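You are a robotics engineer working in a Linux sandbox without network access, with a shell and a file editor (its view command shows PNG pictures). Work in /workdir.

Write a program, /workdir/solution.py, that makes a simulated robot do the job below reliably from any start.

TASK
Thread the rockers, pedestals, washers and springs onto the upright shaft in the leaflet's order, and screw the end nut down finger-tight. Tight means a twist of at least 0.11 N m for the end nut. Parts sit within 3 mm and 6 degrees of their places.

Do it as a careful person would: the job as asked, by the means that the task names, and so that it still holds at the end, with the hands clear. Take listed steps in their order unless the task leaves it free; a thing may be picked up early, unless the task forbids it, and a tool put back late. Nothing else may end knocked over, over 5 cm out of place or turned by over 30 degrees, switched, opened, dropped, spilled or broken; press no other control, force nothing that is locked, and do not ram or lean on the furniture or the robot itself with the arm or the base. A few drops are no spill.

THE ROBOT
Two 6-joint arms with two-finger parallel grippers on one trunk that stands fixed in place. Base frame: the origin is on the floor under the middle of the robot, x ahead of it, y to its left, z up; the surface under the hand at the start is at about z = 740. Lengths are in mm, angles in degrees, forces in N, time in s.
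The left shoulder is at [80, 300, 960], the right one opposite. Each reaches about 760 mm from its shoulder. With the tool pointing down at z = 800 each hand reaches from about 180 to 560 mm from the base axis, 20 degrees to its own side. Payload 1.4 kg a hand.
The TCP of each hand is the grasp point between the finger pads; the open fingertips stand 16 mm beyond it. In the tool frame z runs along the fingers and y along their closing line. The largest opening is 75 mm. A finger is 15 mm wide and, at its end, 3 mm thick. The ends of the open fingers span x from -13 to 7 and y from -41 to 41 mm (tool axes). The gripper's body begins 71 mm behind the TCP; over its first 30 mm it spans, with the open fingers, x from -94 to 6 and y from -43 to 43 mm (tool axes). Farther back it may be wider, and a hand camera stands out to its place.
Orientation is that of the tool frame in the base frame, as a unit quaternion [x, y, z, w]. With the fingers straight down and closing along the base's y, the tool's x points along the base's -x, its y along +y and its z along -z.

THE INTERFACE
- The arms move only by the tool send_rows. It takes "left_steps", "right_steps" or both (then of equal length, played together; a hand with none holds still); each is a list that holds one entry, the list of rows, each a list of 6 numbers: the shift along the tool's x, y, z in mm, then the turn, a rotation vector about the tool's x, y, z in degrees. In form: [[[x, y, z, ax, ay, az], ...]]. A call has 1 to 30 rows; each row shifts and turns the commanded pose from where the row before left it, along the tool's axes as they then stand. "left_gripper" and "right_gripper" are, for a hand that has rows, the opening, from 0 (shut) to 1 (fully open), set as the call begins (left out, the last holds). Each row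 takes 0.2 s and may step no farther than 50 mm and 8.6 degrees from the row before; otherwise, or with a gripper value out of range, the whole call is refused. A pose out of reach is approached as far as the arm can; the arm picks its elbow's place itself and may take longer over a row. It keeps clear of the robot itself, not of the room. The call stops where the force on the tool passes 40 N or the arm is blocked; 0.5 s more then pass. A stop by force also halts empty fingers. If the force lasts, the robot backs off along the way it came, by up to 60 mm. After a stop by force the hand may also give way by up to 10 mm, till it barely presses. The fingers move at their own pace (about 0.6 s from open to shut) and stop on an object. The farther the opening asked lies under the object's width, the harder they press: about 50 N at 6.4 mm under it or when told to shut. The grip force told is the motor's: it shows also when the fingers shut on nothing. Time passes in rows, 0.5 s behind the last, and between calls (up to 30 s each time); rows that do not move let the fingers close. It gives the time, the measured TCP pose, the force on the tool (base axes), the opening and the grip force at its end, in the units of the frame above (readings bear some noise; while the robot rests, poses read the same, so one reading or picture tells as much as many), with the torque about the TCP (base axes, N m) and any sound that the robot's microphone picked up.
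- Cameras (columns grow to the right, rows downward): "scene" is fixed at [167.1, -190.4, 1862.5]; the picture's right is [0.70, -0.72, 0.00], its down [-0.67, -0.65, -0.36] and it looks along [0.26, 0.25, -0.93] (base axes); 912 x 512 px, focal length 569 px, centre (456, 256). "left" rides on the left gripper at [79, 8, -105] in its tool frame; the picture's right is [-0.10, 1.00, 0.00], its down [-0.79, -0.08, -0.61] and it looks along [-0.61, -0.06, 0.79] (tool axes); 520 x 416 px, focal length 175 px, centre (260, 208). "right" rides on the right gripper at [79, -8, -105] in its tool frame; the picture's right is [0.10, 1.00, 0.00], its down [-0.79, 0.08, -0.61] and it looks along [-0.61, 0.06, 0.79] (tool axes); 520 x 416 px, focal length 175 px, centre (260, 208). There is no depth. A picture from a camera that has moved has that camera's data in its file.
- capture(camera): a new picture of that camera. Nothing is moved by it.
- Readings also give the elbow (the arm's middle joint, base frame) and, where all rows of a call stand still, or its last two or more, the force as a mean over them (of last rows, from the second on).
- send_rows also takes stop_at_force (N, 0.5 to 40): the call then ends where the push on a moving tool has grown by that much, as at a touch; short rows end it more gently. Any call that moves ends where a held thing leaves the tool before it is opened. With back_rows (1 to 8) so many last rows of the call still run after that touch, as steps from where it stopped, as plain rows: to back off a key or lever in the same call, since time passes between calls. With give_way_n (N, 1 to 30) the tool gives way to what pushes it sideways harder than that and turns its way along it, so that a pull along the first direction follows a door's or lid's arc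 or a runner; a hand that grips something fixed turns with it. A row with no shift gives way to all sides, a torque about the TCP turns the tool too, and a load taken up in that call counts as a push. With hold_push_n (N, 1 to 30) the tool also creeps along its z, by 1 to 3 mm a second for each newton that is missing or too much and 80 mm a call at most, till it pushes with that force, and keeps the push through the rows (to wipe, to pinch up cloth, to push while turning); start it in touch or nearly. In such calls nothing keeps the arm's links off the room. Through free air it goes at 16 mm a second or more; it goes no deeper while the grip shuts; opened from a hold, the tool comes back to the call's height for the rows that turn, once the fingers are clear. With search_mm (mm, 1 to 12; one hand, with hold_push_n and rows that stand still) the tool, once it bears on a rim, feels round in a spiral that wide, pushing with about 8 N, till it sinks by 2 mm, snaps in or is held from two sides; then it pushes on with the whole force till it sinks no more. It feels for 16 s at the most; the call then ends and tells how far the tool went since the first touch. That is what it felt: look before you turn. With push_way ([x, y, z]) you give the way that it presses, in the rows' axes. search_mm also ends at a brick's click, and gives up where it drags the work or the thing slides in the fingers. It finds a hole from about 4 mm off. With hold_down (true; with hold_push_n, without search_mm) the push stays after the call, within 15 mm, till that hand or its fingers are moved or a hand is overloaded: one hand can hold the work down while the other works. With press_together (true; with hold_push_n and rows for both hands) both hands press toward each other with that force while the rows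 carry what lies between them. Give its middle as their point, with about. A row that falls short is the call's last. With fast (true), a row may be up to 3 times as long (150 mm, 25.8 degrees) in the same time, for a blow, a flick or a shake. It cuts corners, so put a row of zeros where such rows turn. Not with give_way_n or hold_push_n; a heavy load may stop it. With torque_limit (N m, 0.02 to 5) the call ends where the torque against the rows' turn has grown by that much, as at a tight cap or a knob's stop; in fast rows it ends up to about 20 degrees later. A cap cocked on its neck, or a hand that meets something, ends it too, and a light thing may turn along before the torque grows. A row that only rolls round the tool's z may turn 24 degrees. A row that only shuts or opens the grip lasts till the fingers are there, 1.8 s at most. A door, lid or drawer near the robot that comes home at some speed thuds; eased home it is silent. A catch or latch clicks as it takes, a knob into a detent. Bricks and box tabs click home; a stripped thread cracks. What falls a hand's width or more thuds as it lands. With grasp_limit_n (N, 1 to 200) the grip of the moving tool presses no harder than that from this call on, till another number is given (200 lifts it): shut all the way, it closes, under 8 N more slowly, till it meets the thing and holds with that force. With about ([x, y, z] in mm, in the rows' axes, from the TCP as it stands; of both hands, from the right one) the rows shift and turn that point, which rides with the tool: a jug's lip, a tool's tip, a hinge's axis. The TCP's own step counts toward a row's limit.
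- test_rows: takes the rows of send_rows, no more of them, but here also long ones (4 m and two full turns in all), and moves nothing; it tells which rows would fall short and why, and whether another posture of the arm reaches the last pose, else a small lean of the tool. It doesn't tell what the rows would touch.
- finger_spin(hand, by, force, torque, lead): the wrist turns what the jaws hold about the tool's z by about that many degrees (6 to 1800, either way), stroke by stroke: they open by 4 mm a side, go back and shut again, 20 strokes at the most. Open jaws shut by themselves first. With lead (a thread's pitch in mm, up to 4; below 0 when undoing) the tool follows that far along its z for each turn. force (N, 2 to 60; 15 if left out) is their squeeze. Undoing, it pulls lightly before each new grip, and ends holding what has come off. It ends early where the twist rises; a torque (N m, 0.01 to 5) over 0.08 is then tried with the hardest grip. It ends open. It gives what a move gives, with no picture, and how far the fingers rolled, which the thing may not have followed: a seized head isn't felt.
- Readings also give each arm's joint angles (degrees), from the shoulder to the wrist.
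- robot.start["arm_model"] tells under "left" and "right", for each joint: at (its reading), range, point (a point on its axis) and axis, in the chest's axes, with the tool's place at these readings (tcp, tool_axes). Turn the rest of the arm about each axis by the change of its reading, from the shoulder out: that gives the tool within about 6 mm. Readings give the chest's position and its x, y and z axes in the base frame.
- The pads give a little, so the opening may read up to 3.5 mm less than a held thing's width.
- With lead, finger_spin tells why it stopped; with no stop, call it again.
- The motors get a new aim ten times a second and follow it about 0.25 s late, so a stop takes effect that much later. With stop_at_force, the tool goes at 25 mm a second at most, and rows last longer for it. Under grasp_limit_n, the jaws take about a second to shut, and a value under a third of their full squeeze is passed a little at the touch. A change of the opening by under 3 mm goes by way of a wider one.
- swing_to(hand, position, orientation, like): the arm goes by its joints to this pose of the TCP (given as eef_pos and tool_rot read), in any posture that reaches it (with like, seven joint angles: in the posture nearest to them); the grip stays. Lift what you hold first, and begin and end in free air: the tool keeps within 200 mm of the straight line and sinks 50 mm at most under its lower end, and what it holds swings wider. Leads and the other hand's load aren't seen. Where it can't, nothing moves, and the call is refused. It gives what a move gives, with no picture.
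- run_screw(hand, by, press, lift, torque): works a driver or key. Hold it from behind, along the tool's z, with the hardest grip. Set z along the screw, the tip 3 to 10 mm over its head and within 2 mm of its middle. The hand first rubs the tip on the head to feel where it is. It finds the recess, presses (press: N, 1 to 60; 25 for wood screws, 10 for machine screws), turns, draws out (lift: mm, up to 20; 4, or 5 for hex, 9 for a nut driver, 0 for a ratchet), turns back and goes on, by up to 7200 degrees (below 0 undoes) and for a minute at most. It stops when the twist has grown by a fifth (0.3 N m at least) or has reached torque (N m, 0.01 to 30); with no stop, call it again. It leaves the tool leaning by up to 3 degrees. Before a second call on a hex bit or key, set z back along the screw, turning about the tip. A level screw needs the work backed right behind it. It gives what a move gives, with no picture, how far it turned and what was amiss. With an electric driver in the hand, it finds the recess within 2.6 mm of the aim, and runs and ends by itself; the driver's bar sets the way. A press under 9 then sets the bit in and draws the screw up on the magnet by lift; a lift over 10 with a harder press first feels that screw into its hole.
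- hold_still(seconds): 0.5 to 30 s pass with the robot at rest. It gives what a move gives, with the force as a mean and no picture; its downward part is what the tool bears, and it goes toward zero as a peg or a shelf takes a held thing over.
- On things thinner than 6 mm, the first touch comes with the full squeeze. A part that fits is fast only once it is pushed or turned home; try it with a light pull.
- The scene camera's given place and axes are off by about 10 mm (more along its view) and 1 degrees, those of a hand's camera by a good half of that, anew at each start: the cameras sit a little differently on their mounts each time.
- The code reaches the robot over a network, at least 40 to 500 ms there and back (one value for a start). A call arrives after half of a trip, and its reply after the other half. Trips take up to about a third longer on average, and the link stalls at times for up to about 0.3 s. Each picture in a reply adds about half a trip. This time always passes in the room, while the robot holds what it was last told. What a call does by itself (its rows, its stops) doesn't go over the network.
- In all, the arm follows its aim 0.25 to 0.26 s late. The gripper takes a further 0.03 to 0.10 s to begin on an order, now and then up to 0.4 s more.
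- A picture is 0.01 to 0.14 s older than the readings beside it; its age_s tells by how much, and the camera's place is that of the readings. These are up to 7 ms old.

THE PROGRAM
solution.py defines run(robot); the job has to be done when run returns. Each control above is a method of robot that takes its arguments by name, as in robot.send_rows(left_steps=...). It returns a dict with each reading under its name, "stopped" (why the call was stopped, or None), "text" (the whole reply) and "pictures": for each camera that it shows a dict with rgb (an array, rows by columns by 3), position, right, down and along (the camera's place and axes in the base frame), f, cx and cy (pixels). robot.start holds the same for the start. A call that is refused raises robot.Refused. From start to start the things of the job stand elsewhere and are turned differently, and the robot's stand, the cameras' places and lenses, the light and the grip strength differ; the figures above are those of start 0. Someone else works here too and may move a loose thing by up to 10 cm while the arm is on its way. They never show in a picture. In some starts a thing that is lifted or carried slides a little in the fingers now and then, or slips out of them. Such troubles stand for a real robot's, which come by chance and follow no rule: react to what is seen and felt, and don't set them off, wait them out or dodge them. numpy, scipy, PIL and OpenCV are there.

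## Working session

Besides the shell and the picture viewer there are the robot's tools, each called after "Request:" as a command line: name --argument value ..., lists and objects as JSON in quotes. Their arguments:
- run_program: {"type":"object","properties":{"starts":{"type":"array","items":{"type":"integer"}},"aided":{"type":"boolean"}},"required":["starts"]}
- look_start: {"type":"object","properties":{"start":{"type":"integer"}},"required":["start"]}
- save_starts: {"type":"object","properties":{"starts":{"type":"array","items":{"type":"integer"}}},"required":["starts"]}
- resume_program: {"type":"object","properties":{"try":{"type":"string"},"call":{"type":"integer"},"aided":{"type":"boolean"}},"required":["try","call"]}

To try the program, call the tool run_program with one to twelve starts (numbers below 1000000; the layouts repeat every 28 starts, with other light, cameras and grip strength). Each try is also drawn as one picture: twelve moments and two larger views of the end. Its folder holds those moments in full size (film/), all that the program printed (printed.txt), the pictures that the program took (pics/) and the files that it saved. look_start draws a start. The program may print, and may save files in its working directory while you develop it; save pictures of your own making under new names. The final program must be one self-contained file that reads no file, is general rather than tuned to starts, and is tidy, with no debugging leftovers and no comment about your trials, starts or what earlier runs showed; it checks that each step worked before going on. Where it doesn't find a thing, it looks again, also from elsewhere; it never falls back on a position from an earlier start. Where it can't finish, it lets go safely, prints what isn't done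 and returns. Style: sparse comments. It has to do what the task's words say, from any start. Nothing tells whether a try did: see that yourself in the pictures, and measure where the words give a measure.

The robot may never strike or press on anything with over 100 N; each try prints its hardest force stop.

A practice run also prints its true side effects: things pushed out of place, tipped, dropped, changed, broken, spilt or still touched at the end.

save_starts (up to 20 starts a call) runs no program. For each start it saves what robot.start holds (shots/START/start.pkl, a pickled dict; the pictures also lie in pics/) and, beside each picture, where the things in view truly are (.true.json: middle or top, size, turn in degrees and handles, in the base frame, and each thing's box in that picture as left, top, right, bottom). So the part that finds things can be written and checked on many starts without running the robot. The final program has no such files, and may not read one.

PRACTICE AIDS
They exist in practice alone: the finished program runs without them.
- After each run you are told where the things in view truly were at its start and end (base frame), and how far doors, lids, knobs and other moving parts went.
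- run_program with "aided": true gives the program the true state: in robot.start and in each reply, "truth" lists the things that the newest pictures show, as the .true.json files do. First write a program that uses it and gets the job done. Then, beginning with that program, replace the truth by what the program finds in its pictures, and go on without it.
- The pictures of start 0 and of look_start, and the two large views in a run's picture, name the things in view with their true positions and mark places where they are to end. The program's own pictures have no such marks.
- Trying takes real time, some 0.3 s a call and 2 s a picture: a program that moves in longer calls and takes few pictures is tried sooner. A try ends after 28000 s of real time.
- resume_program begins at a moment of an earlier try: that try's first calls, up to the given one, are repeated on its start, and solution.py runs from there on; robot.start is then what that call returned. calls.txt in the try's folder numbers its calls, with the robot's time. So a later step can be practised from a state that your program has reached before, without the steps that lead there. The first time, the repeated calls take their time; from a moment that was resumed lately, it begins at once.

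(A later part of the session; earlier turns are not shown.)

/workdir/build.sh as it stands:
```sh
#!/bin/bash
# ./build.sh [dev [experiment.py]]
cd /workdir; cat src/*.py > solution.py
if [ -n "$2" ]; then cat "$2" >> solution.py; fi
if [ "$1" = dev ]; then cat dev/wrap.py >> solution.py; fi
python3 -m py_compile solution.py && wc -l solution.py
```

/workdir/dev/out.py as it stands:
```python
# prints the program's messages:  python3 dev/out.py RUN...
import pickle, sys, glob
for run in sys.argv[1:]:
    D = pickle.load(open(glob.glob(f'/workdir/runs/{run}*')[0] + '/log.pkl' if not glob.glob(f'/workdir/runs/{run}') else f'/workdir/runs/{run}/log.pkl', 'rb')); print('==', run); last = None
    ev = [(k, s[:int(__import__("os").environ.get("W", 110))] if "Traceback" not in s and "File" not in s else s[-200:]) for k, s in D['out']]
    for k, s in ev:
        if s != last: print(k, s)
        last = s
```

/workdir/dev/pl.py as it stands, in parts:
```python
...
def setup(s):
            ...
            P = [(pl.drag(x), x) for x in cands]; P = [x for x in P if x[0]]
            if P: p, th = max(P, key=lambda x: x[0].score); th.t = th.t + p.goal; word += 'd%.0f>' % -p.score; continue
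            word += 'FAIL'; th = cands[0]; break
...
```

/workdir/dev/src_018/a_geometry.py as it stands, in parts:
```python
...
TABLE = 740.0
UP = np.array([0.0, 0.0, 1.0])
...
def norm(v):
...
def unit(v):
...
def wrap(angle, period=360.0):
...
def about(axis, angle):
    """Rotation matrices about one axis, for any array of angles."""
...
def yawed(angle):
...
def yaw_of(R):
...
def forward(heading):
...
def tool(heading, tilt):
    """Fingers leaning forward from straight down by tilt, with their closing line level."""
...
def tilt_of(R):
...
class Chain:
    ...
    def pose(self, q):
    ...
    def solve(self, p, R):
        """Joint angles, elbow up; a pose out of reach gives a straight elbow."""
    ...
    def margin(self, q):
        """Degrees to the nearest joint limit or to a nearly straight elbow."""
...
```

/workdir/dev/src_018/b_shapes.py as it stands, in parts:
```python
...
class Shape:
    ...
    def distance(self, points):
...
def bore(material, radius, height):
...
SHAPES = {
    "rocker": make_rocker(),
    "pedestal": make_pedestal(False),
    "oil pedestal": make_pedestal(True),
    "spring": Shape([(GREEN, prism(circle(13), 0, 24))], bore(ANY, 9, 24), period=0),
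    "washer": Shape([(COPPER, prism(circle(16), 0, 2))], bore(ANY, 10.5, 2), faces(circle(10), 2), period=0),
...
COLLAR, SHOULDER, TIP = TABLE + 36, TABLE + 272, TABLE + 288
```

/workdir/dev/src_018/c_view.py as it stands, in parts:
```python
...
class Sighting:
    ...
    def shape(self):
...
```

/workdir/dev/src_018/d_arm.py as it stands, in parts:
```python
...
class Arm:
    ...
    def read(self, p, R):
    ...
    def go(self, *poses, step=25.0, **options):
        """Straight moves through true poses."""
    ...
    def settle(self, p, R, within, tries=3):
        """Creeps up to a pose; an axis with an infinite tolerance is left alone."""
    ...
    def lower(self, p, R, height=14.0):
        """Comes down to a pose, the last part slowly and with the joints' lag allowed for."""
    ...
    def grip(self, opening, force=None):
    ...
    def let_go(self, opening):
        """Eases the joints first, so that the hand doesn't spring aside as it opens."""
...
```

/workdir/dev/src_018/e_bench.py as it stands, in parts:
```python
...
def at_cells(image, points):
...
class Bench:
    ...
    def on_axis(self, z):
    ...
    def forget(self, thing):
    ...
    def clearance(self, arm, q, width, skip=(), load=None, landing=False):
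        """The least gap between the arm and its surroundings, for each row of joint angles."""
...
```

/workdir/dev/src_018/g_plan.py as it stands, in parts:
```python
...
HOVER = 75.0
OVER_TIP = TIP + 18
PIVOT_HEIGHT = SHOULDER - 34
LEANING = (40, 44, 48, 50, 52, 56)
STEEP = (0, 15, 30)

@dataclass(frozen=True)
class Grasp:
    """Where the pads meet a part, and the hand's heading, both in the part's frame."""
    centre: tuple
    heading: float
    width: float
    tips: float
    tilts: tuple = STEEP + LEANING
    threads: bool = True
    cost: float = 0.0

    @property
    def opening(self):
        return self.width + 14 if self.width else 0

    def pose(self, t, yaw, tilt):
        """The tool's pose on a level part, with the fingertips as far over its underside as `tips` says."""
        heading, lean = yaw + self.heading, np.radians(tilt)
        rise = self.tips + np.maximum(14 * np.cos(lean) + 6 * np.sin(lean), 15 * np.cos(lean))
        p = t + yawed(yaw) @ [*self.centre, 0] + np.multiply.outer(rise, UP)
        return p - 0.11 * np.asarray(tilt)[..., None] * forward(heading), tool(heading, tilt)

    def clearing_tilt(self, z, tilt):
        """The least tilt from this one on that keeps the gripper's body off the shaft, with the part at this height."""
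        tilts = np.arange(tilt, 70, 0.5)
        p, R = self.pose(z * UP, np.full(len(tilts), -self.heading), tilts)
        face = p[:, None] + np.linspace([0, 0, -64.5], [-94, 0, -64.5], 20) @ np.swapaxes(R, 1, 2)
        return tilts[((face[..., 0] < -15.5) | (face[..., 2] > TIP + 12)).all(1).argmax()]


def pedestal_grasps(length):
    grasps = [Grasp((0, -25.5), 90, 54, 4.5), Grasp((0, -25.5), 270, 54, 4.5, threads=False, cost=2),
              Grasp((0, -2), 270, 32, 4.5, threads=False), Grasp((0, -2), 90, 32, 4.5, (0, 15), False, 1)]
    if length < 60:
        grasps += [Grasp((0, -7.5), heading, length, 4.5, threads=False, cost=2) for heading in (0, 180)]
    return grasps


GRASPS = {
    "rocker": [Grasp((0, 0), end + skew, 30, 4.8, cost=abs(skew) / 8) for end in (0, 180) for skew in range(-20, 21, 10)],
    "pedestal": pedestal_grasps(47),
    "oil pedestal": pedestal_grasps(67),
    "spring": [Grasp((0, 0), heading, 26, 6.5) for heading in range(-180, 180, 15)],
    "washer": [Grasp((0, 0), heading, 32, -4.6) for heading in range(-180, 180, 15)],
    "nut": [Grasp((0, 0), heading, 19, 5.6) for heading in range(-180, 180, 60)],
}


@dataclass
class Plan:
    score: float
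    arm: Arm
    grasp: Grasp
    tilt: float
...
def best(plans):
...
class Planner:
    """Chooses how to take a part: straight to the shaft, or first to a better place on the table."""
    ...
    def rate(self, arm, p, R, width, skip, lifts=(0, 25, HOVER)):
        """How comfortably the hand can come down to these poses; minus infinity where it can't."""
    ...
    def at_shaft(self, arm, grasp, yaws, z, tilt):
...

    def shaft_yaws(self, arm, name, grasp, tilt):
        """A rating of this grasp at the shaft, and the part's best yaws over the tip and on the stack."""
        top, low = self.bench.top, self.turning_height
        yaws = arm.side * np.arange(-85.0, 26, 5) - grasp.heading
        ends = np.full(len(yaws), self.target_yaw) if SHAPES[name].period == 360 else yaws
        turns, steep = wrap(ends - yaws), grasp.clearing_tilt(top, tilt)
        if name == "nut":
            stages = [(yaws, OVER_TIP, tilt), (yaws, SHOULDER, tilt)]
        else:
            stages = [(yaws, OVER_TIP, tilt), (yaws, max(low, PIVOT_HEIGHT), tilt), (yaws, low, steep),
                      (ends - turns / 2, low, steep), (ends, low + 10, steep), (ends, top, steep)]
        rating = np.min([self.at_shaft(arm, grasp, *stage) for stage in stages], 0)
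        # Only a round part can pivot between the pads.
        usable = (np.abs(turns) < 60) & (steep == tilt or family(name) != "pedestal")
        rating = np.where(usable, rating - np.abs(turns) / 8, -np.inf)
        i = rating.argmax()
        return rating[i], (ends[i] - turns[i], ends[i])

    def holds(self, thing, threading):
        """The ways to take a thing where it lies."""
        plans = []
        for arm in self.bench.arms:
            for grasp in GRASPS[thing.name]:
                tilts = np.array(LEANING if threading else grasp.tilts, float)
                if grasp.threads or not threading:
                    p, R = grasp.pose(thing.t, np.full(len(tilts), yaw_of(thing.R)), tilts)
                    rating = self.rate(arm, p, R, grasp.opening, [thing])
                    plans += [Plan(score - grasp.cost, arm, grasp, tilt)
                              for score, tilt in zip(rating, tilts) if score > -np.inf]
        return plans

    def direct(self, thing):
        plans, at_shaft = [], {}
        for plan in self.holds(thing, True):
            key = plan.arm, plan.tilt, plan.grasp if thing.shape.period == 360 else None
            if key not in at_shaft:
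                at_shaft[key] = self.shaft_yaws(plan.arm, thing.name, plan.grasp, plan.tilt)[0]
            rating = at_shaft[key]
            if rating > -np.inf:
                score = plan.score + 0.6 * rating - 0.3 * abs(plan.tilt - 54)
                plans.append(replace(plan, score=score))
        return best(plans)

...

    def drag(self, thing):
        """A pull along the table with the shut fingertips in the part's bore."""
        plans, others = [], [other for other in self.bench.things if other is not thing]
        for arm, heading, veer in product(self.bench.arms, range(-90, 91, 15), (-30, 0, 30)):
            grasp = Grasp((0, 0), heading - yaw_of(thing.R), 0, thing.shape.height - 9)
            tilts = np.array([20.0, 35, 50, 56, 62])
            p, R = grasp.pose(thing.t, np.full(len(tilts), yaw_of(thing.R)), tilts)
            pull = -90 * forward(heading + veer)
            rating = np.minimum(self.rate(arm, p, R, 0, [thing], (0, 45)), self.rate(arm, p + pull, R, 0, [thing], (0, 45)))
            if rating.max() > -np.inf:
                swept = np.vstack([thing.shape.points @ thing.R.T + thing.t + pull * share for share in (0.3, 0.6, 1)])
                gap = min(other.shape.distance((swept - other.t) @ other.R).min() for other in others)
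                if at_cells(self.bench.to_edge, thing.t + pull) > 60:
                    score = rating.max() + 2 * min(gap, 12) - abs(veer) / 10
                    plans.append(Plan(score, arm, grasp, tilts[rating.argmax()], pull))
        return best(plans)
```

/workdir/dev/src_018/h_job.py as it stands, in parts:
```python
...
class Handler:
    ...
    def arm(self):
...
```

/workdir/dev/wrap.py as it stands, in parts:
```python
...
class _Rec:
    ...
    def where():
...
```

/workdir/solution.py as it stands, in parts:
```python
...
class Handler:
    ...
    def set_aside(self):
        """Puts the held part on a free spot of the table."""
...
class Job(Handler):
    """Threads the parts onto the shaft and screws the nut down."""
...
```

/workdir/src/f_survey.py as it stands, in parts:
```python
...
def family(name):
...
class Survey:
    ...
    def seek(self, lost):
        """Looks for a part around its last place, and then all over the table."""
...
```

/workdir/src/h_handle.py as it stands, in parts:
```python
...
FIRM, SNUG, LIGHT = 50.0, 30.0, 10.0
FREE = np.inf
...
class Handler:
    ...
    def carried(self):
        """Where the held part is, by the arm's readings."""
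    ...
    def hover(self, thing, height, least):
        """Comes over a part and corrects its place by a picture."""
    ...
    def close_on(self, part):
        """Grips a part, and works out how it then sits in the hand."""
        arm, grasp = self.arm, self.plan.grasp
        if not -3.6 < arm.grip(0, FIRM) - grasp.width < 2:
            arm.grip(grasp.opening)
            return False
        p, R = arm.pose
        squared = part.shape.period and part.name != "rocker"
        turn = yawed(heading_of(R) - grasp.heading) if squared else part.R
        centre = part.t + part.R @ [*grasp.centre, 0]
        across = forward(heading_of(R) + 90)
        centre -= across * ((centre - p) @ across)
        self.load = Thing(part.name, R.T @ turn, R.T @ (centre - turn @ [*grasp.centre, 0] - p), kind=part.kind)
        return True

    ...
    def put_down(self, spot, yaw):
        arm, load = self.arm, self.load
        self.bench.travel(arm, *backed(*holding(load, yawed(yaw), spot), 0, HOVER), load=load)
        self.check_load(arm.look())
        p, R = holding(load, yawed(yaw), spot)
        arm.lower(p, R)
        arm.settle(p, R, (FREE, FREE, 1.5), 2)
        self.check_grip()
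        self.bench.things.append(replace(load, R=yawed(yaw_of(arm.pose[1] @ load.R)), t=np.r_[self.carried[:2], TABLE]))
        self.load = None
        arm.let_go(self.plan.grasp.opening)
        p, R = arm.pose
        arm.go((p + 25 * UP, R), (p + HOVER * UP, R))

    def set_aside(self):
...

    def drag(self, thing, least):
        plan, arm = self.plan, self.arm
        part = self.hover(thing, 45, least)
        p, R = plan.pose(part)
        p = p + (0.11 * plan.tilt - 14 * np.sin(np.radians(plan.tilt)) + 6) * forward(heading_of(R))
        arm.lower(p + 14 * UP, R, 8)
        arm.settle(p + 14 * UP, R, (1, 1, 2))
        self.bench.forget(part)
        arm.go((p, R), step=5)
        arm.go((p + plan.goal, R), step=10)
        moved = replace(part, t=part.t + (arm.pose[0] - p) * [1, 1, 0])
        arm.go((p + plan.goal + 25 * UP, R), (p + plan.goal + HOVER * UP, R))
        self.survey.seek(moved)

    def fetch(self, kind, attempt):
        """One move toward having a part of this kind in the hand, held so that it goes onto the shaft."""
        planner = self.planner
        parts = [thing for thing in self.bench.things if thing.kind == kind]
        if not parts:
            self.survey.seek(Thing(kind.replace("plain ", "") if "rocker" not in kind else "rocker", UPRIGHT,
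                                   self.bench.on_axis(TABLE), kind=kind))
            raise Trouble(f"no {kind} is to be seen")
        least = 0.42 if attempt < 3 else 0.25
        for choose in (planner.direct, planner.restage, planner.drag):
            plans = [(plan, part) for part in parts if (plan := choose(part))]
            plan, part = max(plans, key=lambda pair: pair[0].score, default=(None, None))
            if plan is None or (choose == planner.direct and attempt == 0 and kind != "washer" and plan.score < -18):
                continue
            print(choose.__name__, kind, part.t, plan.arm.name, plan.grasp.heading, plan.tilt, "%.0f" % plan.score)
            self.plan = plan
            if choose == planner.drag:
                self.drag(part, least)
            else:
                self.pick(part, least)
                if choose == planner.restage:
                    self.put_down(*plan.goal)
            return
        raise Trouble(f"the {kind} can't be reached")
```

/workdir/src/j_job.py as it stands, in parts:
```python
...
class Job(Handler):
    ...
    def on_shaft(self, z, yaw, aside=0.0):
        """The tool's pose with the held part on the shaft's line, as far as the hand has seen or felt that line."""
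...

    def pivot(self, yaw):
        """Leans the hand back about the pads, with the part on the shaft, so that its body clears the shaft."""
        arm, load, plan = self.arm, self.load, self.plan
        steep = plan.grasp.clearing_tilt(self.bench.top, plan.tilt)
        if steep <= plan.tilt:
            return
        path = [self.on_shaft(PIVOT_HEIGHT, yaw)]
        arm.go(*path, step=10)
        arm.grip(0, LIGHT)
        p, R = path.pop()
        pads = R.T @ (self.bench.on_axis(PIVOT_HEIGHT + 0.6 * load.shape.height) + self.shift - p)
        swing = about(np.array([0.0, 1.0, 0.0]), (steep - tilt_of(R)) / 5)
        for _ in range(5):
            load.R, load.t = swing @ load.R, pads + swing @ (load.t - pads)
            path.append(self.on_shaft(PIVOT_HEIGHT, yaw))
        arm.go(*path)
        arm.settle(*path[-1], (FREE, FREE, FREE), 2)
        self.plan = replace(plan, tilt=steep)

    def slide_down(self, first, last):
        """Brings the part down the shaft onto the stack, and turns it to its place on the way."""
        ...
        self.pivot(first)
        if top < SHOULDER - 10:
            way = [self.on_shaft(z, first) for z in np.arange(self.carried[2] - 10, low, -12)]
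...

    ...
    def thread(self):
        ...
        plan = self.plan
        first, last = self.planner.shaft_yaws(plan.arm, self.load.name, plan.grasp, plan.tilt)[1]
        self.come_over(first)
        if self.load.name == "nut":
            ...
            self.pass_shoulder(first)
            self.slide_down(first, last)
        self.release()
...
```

```bash
cd /workdir; export OMP_NUM_THREADS=1; cat > /tmp/t1.py <<'EOF'
exec(open('/workdir/dev/pl.py').read().split("if __name__")[0])
def show(s, kind, near):
    b = setup(s); pl = Planner(b)
    th = min((x for x in b.things if x.kind == kind), key=lambda x: norm(x.t[:2] - near))
    print('==', s, kind, th.t, yaw_of(th.R).round(), 'holds', len(pl.holds(th, False)))
    for a in b.arms:
        for h in range(-60, 91, 15):
            g = Grasp((0, 0), h - yaw_of(th.R), 0, th.shape.height - 9); tilts = np.array([20., 35, 50, 56])
            p, R = g.pose(th.t, np.full(4, yaw_of(th.R)), tilts); q = a.solve(p, R)
            if q[:, 2].max() > 14: print(a.name, h, 'elbow', q[:, 2], 'margin', a.margin(q), 'gap', b.clearance(a, q, 0, [th], landing=True))
    return b, pl, th
show(7, 'plain pedestal', (777, -182)); show(17, 'oil pedestal', (693, 8)); show(27, 'plain pedestal', (671, -35))
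b, pl, th = show(3, 'oil pedestal', (728, -175))
for k in range(3):
    p = pl.drag(th); th.t = th.t + p.goal; print(th.t, [(h.arm.name, h.grasp.heading, h.grasp.width, h.tilt, round(h.score)) for h in pl.holds(th, False)])
print(b.arms[1].chain.point, b.arms[1].chain.tcp)
EOF
python3 /tmp/t1.py
```

```text
== 7 plain pedestal [ 777.3 -181.9  740. ] -35.0 holds 0
== 17 oil pedestal [692.6   7.7 740. ] -107.0 holds 0
left -45 elbow [13.8 13.8 13.8 35.2] margin [-10.2 -10.2 -10.2  11.2] gap [-24.6 -27.3 -24.6 -27.9]
left -30 elbow [13.8 13.8 13.8 44.8] margin [-10.2 -10.2 -10.2  20.8] gap [-23.3 -25.2 -26.9 -43.1]
left -15 elbow [13.8 13.8 13.8 43.3] margin [-10.2 -10.2 -10.2  19.3] gap [-21.7 -18.4 -14.5 -22.5]
left 0 elbow [13.8 13.8 13.8 27.6] margin [-10.2 -10.2 -10.2   3.6] gap [-20.2  -9.7   2.8  -1.7]
right 15 elbow [13.7 13.7 13.7 36.3] margin [-10.3 -10.3 -10.3  12.3] gap [17.9 15.7 14.7  8.1]
right 30 elbow [13.7 13.7 13.7 39.1] margin [-10.3 -10.3 -10.3  15.1] gap [18.1 12.2 15.9  8.1]
right 45 elbow [13.7 13.7 13.7 27.4] margin [-10.3 -10.3 -10.3   3.4] gap [22.2 13.   7.4 -4.4]
== 27 plain pedestal [670.5 -34.7 740. ] 95.0 holds 0
left -45 elbow [13.8 13.8 13.8 40. ] margin [-10.2 -10.2 -10.2  16. ] gap [-40.1 -30.5 -10.   -7.9]
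left -30 elbow [13.8 13.8 21.8 45.9] margin [-10.2 -10.2  -2.2  21.9] gap [-40.4 -36.8 -33.4 -35.5]
left -15 elbow [13.8 13.8 13.8 41.8] margin [-10.2 -10.2 -10.2  17.8] gap [-38.9 -47.6 -38.  -39.1]
right -15 elbow [13.8 13.8 13.8 38.8] margin [-10.2 -10.2 -10.2  14.8] gap [  6.9  -4.1 -34.8 -39.1]
right 0 elbow [13.8 13.8 44.7 57.1] margin [-10.2 -10.2  20.7  33.1] gap [  5.1   5.2 -13.5 -25.6]
right 15 elbow [13.8 13.8 53.1 64.1] margin [-10.2 -10.2  29.1  40.1] gap [ 4.3 12.7  9.2 -1.9]
right 30 elbow [13.8 13.8 53.6 64.5] margin [-10.2 -10.2  29.6  40.5] gap [ 2.5 12.6  5.3 -9. ]
right 45 elbow [13.8 13.8 46.4 58.4] margin [-10.2 -10.2  22.4  34.4] gap [ 2.   6.5  5.3 -9.9]
right 60 elbow [13.8 13.8 16.4 42.5] margin [-10.2 -10.2  -7.6  18.5] gap [1.  0.  6.3 1.6]
== 3 oil pedestal [ 727.8 -174.5  740. ] -176.0 holds 0
right -15 elbow [13.8 13.8 24.4 45.5] margin [-10.2 -10.2   0.4  21.5] gap [32.5 34.6  5.3  0.9]
right 0 elbow [13.8 13.8 41.6 55.5] margin [-10.2 -10.2  17.6  31.5] gap [32.9 35.2  5.3  0.9]
right 15 elbow [13.8 13.8 43.6 57. ] margin [-10.2 -10.2  19.6  33. ] gap [33.  35.3  5.3  1.2]
right 30 elbow [13.8 13.8 35.2 51. ] margin [-10.2 -10.2  11.2  27. ] gap [32.7 34.9 -0.7 -9.6]
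right 45 elbow [13.8 13.8 13.8 31.6] margin [-10.2 -10.2 -10.2   7.6] gap [ 29.6  31.9  -0.7 -15.9]
[ 640.9 -197.8  740. ] []
[ 595.9 -119.9  740. ] []
[ 619.2 -206.8  740. ] []
[[  59.9 -300.1  919.1]
 [  79.9 -300.1  960. ]
 [ 200.6 -300.6 1194.8]
 [ 442.2 -301.5 1122.5]
 [ 481.1 -301.7 1048.2]
 [ 441.3 -301.6 1013.2]] [ 396.2 -302.1  882.6]
```

```bash
cd /workdir; export OMP_NUM_THREADS=1; for r in runs/01[2-8]*; do python3 dev/out.py $(basename $r) 2>/dev/null | grep -i "drag" | sed "s|^|$r |"; done | head; python3 - <<'EOF'
s = open('/workdir/src/g_plan.py').read()
a, b = s.index('def pedestal_grasps'), s.index('GRASPS = {')
s = s[:a] + '''@dataclass(frozen=True)
class Hook:
    """The shut fingertips in a part's bore. A rolled hand reaches farther and keeps its camera higher."""
    heading: float
    roll: float
    tips: float
    opening: float = 0.0

    def pose(self, t, yaw, tilt):
        R = tool(self.heading, tilt) @ yawed(self.roll)
        return t + self.tips * UP - R @ [5, -3 * np.sign(self.roll), 14], R


def pedestal_grasps(length):
    """Across the foot's ends for threading; the other ways, some of them askew, only move it on the table."""
    ways = [(-25.5, 90, 54), (-25.5, 270, 54), (-2, 270, 32), (length / 2 - 31, 0, length), (length / 2 - 31, 180, length)]
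    return [Grasp((0, -25.5), 90, 54, 4.5), Grasp((0, -2), 90, 32, 4.5, (0, 15), False, 1)] + [
        Grasp((0, y), heading + skew, width, 4.5, threads=False, cost=2 + abs(skew) / 2 + 6 * (width > 60))
        for y, heading, width in ways for skew in ((0, -16, 16) if width < 60 else (0,))]


''' + s[b:]
s = s.replace('''    "nut": [Grasp((0, 0), heading, 19, 5.6) for heading in range(-180, 180, 60)],
}
''', '''    "nut": [Grasp((0, 0), heading, 19, 5.6) for heading in range(-180, 180, 60)],
}


def grasps_for(thing):
    """The fingertips reach below a washer on its peg, but not below one on the table."""
    flat = thing.name == "washer" and thing.t[2] < TABLE + 8
    return [replace(grasp, tips=-1.0) if flat else grasp for grasp in GRASPS[thing.name]]
''')
s = s.replace("for grasp in GRASPS[thing.name]:\n                tilts", "for grasp in grasps_for(thing):\n                tilts")
a, b = s.index('    def shaft_yaws'), s.index('    def holds')
s = s[:a] + '''    @property
    def pivot_height(self):
        return max(SHOULDER - 34, self.bench.top + 4)

    def course(self, arm, name, grasp, tilt, steep=None):
        """A rating of this grasp at the shaft; the part's yaws over the tip and on the stack, and the last tilt."""
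        top, low = self.bench.top, self.turning_height
        yaws = arm.side * np.arange(-85.0, 26, 5) - grasp.heading
        ends = np.full(len(yaws), self.target_yaw) if SHAPES[name].period == 360 else yaws
        turns, steep = wrap(ends - yaws), steep or grasp.clearing_tilt(top, tilt)
        if name == "nut":
            stages = [(yaws, OVER_TIP, tilt), (yaws, SHOULDER, tilt)]
        else:
            stages = [(yaws, OVER_TIP, tilt), (yaws, self.pivot_height, tilt), (yaws, low, steep),
                      (ends - turns / 2, low, steep), (ends, low + 10, steep), (ends, top, steep)]
        rating = np.min([self.at_shaft(arm, grasp, *stage) for stage in stages], 0)
        # Only a round part can pivot between the pads.
        usable = (np.abs(turns) < 60) & (steep == tilt or family(name) != "pedestal")
        rating = np.where(usable, rating - np.abs(turns) / 8, -np.inf)
        i = rating.argmax()
        courses = [(rating[i], (ends[i] - turns[i], ends[i], steep))]
        if name == "rocker" and rating[i] < -6 and steep < FAR_TILT:
            rating, course = self.course(arm, name, grasp, tilt, FAR_TILT)
            courses.append((rating - 5, course))
        return max(courses)

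''' + s[b:]
s = s.replace("self.shaft_yaws(", "self.course(").replace("PIVOT_HEIGHT = SHOULDER - 34\n", "FAR_TILT = 62.0\n")
a = s.index('    def drag')
s = s[:a] + '''    def drag(self, thing):
        """A pull along the table toward the robot."""
        plans, others = [], [other for other in self.bench.things if other is not thing]
        tilts, outline = np.array([20.0, 35, 50, 56, 62, 68]), thing.shape.points @ thing.R.T + thing.t
        pulls = []
        for angle, length in product(range(105, 256, 15), (35, 70)):
            pull = length * forward(angle)
            swept = np.vstack([outline + pull * share for share in (0.3, 0.6, 1)])
            gap = min(other.shape.distance((swept - other.t) @ other.R).min() for other in others)
            if gap > 0 and at_cells(self.bench.to_edge, thing.t + pull) > 60:
                pulls.append((pull, min(gap, 12)))
        for arm, heading, roll in product(self.bench.arms, range(-90, 91, 15), (0, -45, 45)):
            hook = Hook(heading, roll, thing.shape.height - 8)
            p, R = hook.pose(thing.t, 0, tilts)
            start = self.rate(arm, p, R, 0, [thing], (0, 45)) - np.maximum(tilts - 50, 0) / 3 - abs(roll) / 15
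            for pull, gap in pulls if np.isfinite(start).any() else ():
                rating = start + self.rate(arm, p + pull, R, 0, [thing], (0, 45))
                nearer = -pull @ unit((thing.t - arm.chain.point[0]) * [1, 1, 0])
                if rating.max() > -np.inf and nearer > 15:
                    plans.append(Plan(rating.max() + gap + nearer / 4, arm, hook, tilts[rating.argmax()], pull))
        return best(plans)
'''
open('/workdir/src/g_plan.py', 'w').write(s)

s = open('/workdir/src/h_handle.py').read()
a, b = s.index('    def drag'), s.index('    def fetch')
s = s[:a] + '''    def drag(self, thing, least):
        plan, arm = self.plan, self.arm
        part = self.hover(thing, 45, least)
        p, R = plan.pose(part)
        arm.lower(p + 14 * UP, R, 8)
        arm.settle(p + 14 * UP, R, (1, 1, 2))
        self.bench.forget(part)
        arm.go((p, R), step=5)
        arm.go((p + plan.goal, R), step=8)
        moved = replace(part, t=part.t + (arm.pose[0] - p) * [1, 1, 0])
        arm.go((p + plan.goal + 25 * UP, R), (p + plan.goal + HOVER * UP, R))
        self.survey.seek(moved)

''' + s[b:]
s = s.replace('''        self.bench.things.append(replace(load, R=yawed(yaw_of(arm.pose[1] @ load.R)), t=np.r_[self.carried[:2], TABLE]))
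        self.load = None
        arm.let_go(self.plan.grasp.opening)
        p, R = arm.pose
        arm.go((p + 25 * UP, R), (p + HOVER * UP, R))
''', '''        part, self.load = replace(load, R=yawed(yaw_of(arm.pose[1] @ load.R)), t=np.r_[self.carried[:2], TABLE]), None
        self.bench.things.append(part)
        arm.let_go(self.plan.grasp.opening)
        p, R = arm.pose
        arm.go((p + 25 * UP, R), (p + HOVER * UP, R))
        # A grip askew may or may not have turned the part.
        if family(part.name) == "pedestal" and self.plan.grasp.heading % 90:
            self.bench.forget(part)
            self.survey.seek(part)
''')
s = s.replace("if not -3.6 < arm.grip(0, FIRM) - grasp.width < 2:", "if not -3.6 < arm.grip(0, FIRM) - grasp.width < (2 if grasp.threads else 5):")
open('/workdir/src/h_handle.py', 'w').write(s)

s = open('/workdir/src/j_job.py').read()
a, b = s.index('    def pivot'), s.index('        if top < SHOULDER - 10:')
s = s[:a] + '''    def pivot(self, yaw, tilt):
        """Leans the hand back about the pads, with the part on the shaft, to clear the shaft or to reach farther."""
        arm, load, z = self.arm, self.load, self.planner.pivot_height
        p, R = self.on_shaft(z, yaw)
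        arm.go((p, R), step=10)
        arm.grip(0, LIGHT)
        pads = R.T @ (self.bench.on_axis(z + 0.6 * load.shape.height) + self.shift - p)
        swing, path = about(np.array([0.0, 1.0, 0.0]), (tilt - tilt_of(R)) / 5), []
        for _ in range(5):
            load.R, load.t = swing @ load.R, pads + swing @ (load.t - pads)
            path.append(self.on_shaft(z, yaw))
        arm.go(*path)
        arm.settle(*path[-1], (FREE, FREE, FREE), 2)
        self.plan = replace(self.plan, tilt=tilt)

    def slide_down(self, first, last, tilt):
        """Brings the part down the shaft onto the stack, and turns it to its place on the way."""
        arm, top, low = self.arm, self.bench.top, self.planner.turning_height
        end = top + (5 if self.load.name == "washer" else 0.5)
        if tilt > self.plan.tilt:
            self.pivot(first, tilt)
''' + s[b:]
s = s.replace("first, last = self.planner.shaft_yaws(", "first, last, tilt = self.planner.course(").replace("self.slide_down(first, last)", "self.slide_down(first, last, tilt)")
open('/workdir/src/j_job.py', 'w').write(s)
EOF
sed -i "s/word += 'd%.0f>' % -p.score/word += 'd%.0f(h%d r%d t%d %s)>' % (-p.score, p.grasp.heading, p.grasp.roll, p.tilt, p.goal[:2].round())/" dev/pl.py
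(python3 dev/pl.py "[3,7]") > /tmp/p1.txt 2>&1 & (python3 dev/pl.py "[17,27]") > /tmp/p2.txt 2>&1; wait; cat /tmp/p1.txt /tmp/p2.txt | cut -c1-500
```

```text
runs/017_start0 197 drag nut [ 557.4 -188.4  740. ] right -73.76976130123188 20.0 24
runs/017_start0 209 drag nut [ 517.3 -118.4  740. ] right 53.5435869593651 20.0 24
runs/017_start0 221 drag nut [ 494.  -196.3  740. ] right 65.24904168537608 20.0 24
runs/017_start0 235 drag nut [ 491.4 -273.   740. ] right -88.04230098955188 20.0 21
runs/017_start11 163 drag nut [ 324.3 -399.5  740. ] right -131.62184037078163 20.0 24
runs/017_start11 176 drag nut [ 309.8 -324.8  740. ] right 49.09452591665415 20.0 21
runs/017_start11 188 drag nut [ 312.5 -402.2  740. ] right -96.97272099357355 20.0 23
runs/017_start11 201 drag nut [ 296.6 -325.3  740. ] right 34.761320395623045 20.0 21
3 L4 R1 L4 R8 R1 R8 R4 r32>L1 L8 R8 L1 R8 l5>R5 l3>L1 d-29(h-30 r0 t50 [-68.  18.])>l17>R8 R8 t16
7 R5 r0>R1 L4 R8 L1 R8 R3 r1>R1 L4 R8 L1 R8 l2>L1 d-10(h30 r-45 t62 [-68. -18.])>r12>R1 L7 R8 t14
17 l3>L3 R3 L2 R8 L1 R8 l4>L2 d-17(h45 r-45 t50 [-68. -18.])>r20>L1 L5 R8 L1 R8 d-29(h-90 r0 t35 [-68.  18.])>L15 r5>L1 l3>L2 R8 t25
27 L7 R1 L4 R8 R1 R8 L4 r12>L3 l6>R4 R8 L1 R8 L5 d-23(h45 r45 t50 [-35. -61.])>r17>L1 l10>R8 R8 t21
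```

```bash
cd /workdir; cat > dev/exp3.py <<'EOF'


_thread = Job.thread
def _t(self):
    if self.load.name == "washer" and norm(self.bench.fixture.t[:2] - [520, 105]) < 20 and not getattr(self, "_done", 0):
        self._done = 1
        return self.set_aside()
    return _thread(self)
Job.thread = _t
EOF
./build.sh dev dev/exp3.py; python3 -m pyflakes solution.py 2>/dev/null | head
```

```text
2012 solution.py
```

Request:
run_program --starts '[7,27,17,3]' --aided true

```text
start 7: the program ran to its end; ended at 1697 s after 1011 calls; force stops 0; side effects: none; picture: runs/019_start7/film.png
truly, at the start (base frame, mm): inlet rocker middle [346.0, -64.0, 749.0], turned 131.0 degrees; plain pedestal middle [773.0, -188.0, 751.0], turned -35.0 degrees; exhaust rocker middle [352.0, 322.0, 749.0], turned 36.0 degrees; thrust washer middle [445.0, -304.0, 757.0], turned -90.0 degrees; spacer spring middle [382.0, 145.0, 752.0], turned 140.0 degrees; thrust washer middle [445.0, -252.0, 757.0], turned -90.0 degrees; inlet rocker middle [320.0, 224.0, 749.0], turned -118.0 degrees; oil-feed pedestal middle [500.0, -393.0, 751.0], turned -167.0 degrees; exhaust rocker middle [340.0, 454.0, 749.0], turned 42.0 degrees; thrust washer middle [445.0, -200.0, 757.0], turned -90.0 degrees; spacer spring middle [602.0, 109.0, 752.0], turned 106.0 degrees; thrust washer middle [445.0, -148.0, 757.0], turned -90.0 degrees; inlet rocker middle [296.0, 137.0, 749.0], turned 164.0 degrees; plain pedestal middle [567.0, -78.0, 751.0], turned -34.0 degrees; exhaust rocker middle [480.0, 199.0, 749.0], turned 25.0 degrees; thrust washer middle [445.0, -96.0, 757.0], turned -90.0 degrees
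truly, at the end (base frame, mm): plain pedestal middle [463.0, 55.0, 978.0], turned -94.0 degrees; exhaust rocker middle [472.0, 50.0, 912.0], turned -88.0 degrees; oil-feed pedestal middle [473.0, 56.0, 892.0], turned -80.0 degrees; exhaust rocker middle [472.0, 50.0, 998.0], turned -89.0 degrees; thrust washer middle [470.0, 55.0, 922.0], turned -80.0 degrees; spacer spring middle [470.0, 55.0, 935.0], turned 97.0 degrees; thrust washer middle [470.0, 55.0, 1009.0], turned -175.0 degrees; inlet rocker middle [472.0, 50.0, 958.0], turned -91.0 degrees; exhaust rocker middle [472.0, 50.0, 825.0], turned -91.0 degrees; end nut middle [470.0, 55.0, 1019.0], turned -94.0 degrees; bronze bush middle [163.0, -710.0, 848.0], slid to 0.0 (shut 0.0, open 24.0); idler pulley middle [163.0, -710.0, 820.0], turned -90.0 degrees; press bed pin middle [277.0, -710.0, 689.0], turned -90.0 degrees
truly, parts that move: bronze bush slides from 0 (shut) to 24 (open) mm: 0 at the start, 0 to 0 on the way, 0 at the end
calls 1011 cpu 131 stack 17 troubles 2

start 27: the program ran to its end; ended at 1427 s after 875 calls; force stops 0; side effects: none; picture: runs/019_start27/film.png
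truly, at the start (base frame, mm): inlet rocker middle [574.0, 149.0, 749.0], turned -6.0 degrees; plain pedestal middle [678.0, -34.0, 751.0], turned 95.0 degrees; exhaust rocker middle [438.0, 156.0, 749.0], turned -11.0 degrees; thrust washer middle [545.0, -354.0, 757.0], turned -90.0 degrees; spacer spring middle [725.0, -396.0, 752.0], turned 111.0 degrees; thrust washer middle [545.0, -302.0, 757.0], turned -90.0 degrees; inlet rocker middle [444.0, 50.0, 749.0], turned -115.0 degrees; oil-feed pedestal middle [694.0, -156.0, 751.0], turned 122.0 degrees; exhaust rocker middle [349.0, 23.0, 749.0], turned 122.0 degrees; thrust washer middle [545.0, -250.0, 757.0], turned -90.0 degrees; spacer spring middle [442.0, -33.0, 752.0], turned -147.0 degrees; thrust washer middle [545.0, -198.0, 757.0], turned -90.0 degrees; inlet rocker middle [510.0, 320.0, 749.0], turned 16.0 degrees; plain pedestal middle [468.0, -114.0, 751.0], turned -57.0 degrees; exhaust rocker middle [433.0, 412.0, 749.0], turned -127.0 degrees; thrust washer middle [545.0, -146.0, 757.0], turned -90.0 degrees
truly, at the end (base frame, mm): inlet rocker middle [572.0, 1.0, 958.0], turned -90.0 degrees; plain pedestal middle [563.0, 5.0, 978.0], turned -91.0 degrees; exhaust rocker middle [572.0, 0.0, 825.0], turned -92.0 degrees; inlet rocker middle [572.0, 0.0, 872.0], turned -90.0 degrees; oil-feed pedestal middle [573.0, 5.0, 892.0], turned -90.0 degrees; exhaust rocker middle [572.0, 0.0, 912.0], turned -91.0 degrees; inlet rocker middle [571.0, 0.0, 785.0], turned -91.0 degrees; plain pedestal middle [563.0, 5.0, 805.0], turned -90.0 degrees; exhaust rocker middle [572.0, 0.0, 998.0], turned -93.0 degrees; thrust washer middle [570.0, 5.0, 1009.0], turned 1.0 degrees; end nut middle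 [570.0, 5.0, 1019.0], turned -146.0 degrees; bronze bush middle [263.0, -760.0, 848.0], slid to 0.0 (shut 0.0, open 24.0); idler pulley middle [263.0, -760.0, 820.0], turned -90.0 degrees; press bed pin middle [377.0, -760.0, 689.0], turned -90.0 degrees
truly, parts that move: bronze bush slides from 0 (shut) to 24 (open) mm: 0 at the start, 0 to 0 on the way, 0 at the end
calls 875 cpu 124 stack 17 troubles 0

start 17: the program ran to its end; ended at 853 s after 438 calls; force stops 0; side effects: none; picture: runs/019_start17/film.png
truly, at the start (base frame, mm): inlet rocker middle [367.0, 189.0, 749.0], turned 112.0 degrees; plain pedestal middle [588.0, -230.0, 751.0], turned -41.0 degrees; exhaust rocker middle [421.0, 359.0, 749.0], turned 2.0 degrees; thrust washer middle [494.0, -254.0, 757.0], turned -90.0 degrees; spacer spring middle [629.0, 119.0, 752.0], turned -14.0 degrees; thrust washer middle [495.0, -202.0, 757.0], turned -90.0 degrees; inlet rocker middle [564.0, 234.0, 749.0], turned -167.0 degrees; oil-feed pedestal middle [695.0, 7.0, 751.0], turned -107.0 degrees; exhaust rocker middle [404.0, 5.0, 749.0], turned -38.0 degrees; thrust washer middle [495.0, -150.0, 757.0], turned -90.0 degrees; spacer spring middle [405.0, 285.0, 752.0], turned -152.0 degrees; thrust washer middle [495.0, -98.0, 757.0], turned -90.0 degrees; inlet rocker middle [450.0, 177.0, 749.0], turned 72.0 degrees; plain pedestal middle [632.0, -78.0, 751.0], turned 90.0 degrees; exhaust rocker middle [427.0, 475.0, 749.0], turned -167.0 degrees; thrust washer middle [495.0, -46.0, 757.0], turned -100.0 degrees
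truly, at the end (base frame, mm): inlet rocker middle [522.0, 100.0, 785.0], turned -90.0 degrees; plain pedestal middle [513.0, 105.0, 805.0], turned -88.0 degrees; exhaust rocker middle [522.0, 100.0, 912.0], turned -91.0 degrees; thrust washer middle [520.0, 105.0, 861.0], turned -112.0 degrees; spacer spring middle [629.0, 119.0, 752.0], turned -14.0 degrees; thrust washer middle [520.0, 105.0, 835.0], turned -129.0 degrees; inlet rocker middle [522.0, 100.0, 872.0], turned -89.0 degrees; oil-feed pedestal middle [523.0, 105.0, 892.0], turned -90.0 degrees; exhaust rocker middle [522.0, 100.0, 825.0], turned -90.0 degrees; thrust washer middle [520.0, 105.0, 922.0], turned -115.0 degrees; spacer spring middle [521.0, 105.0, 848.0], turned -168.0 degrees; thrust washer middle [495.0, -98.0, 757.0], turned -90.0 degrees; inlet rocker middle [450.0, 177.0, 749.0], turned 72.0 degrees; plain pedestal middle [632.0, -78.0, 751.0], turned 90.0 degrees; thrust washer middle [495.0, -46.0, 757.0], turned -100.0 degrees; end nut middle [375.0, -217.0, 747.0], turned 118.0 degrees
calls 438 cpu 121 stack 10 troubles 13

start 3: the program ran to its end; ended at 1182 s after 752 calls; force stops 0; side effects: none; picture: runs/019_start3/film.png
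truly, at the start (base frame, mm): inlet rocker middle [410.0, 5.0, 749.0], turned -139.0 degrees; plain pedestal middle [477.0, -371.0, 751.0], turned -105.0 degrees; exhaust rocker middle [711.0, 156.0, 749.0], turned 88.0 degrees; thrust washer middle [545.0, -354.0, 757.0], turned -90.0 degrees; spacer spring middle [627.0, -275.0, 752.0], turned -40.0 degrees; thrust washer middle [545.0, -302.0, 757.0], turned -90.0 degrees; inlet rocker middle [497.0, 264.0, 749.0], turned -21.0 degrees; oil-feed pedestal middle [728.0, -177.0, 751.0], turned -176.0 degrees; exhaust rocker middle [505.0, 418.0, 749.0], turned 88.0 degrees; thrust washer middle [546.0, -249.0, 757.0], turned -96.0 degrees; spacer spring middle [486.0, 129.0, 752.0], turned -175.0 degrees; thrust washer middle [545.0, -198.0, 757.0], turned -90.0 degrees; inlet rocker middle [396.0, 157.0, 749.0], turned 173.0 degrees; plain pedestal middle [459.0, -102.0, 751.0], turned 116.0 degrees; exhaust rocker middle [627.0, 136.0, 749.0], turned -22.0 degrees; thrust washer middle [545.0, -146.0, 757.0], turned -90.0 degrees
truly, at the end (base frame, mm): inlet rocker middle [573.0, 1.0, 872.0], turned -77.0 degrees; plain pedestal middle [563.0, 5.0, 805.0], turned -90.0 degrees; exhaust rocker middle [571.0, 0.0, 998.0], turned -93.0 degrees; thrust washer middle [570.0, 5.0, 835.0], turned -110.0 degrees; inlet rocker middle [572.0, 0.0, 785.0], turned -90.0 degrees; oil-feed pedestal middle [573.0, 5.0, 892.0], turned -91.0 degrees; exhaust rocker middle [572.0, 0.0, 825.0], turned -92.0 degrees; spacer spring middle [571.0, 5.0, 848.0], turned -125.0 degrees; inlet rocker middle [572.0, 1.0, 958.0], turned -92.0 degrees; plain pedestal middle [563.0, 5.0, 978.0], turned -90.0 degrees; exhaust rocker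 middle [569.0, 0.0, 912.0], turned -119.0 degrees; thrust washer middle [570.0, 5.0, 1009.0], turned -110.0 degrees; end nut middle [706.0, -19.0, 747.0], turned 173.0 degrees; bronze bush middle [263.0, -760.0, 848.0], slid to 0.0 (shut 0.0, open 24.0); idler pulley middle [263.0, -760.0, 820.0], turned -90.0 degrees; press bed pin middle [377.0, -760.0, 689.0], turned -90.0 degrees
truly, parts that move: bronze bush slides from 0 (shut) to 24 (open) mm: 0 at the start, 0 to 0 on the way, 0 at the end
calls 752 cpu 152 stack 16 troubles 15
```

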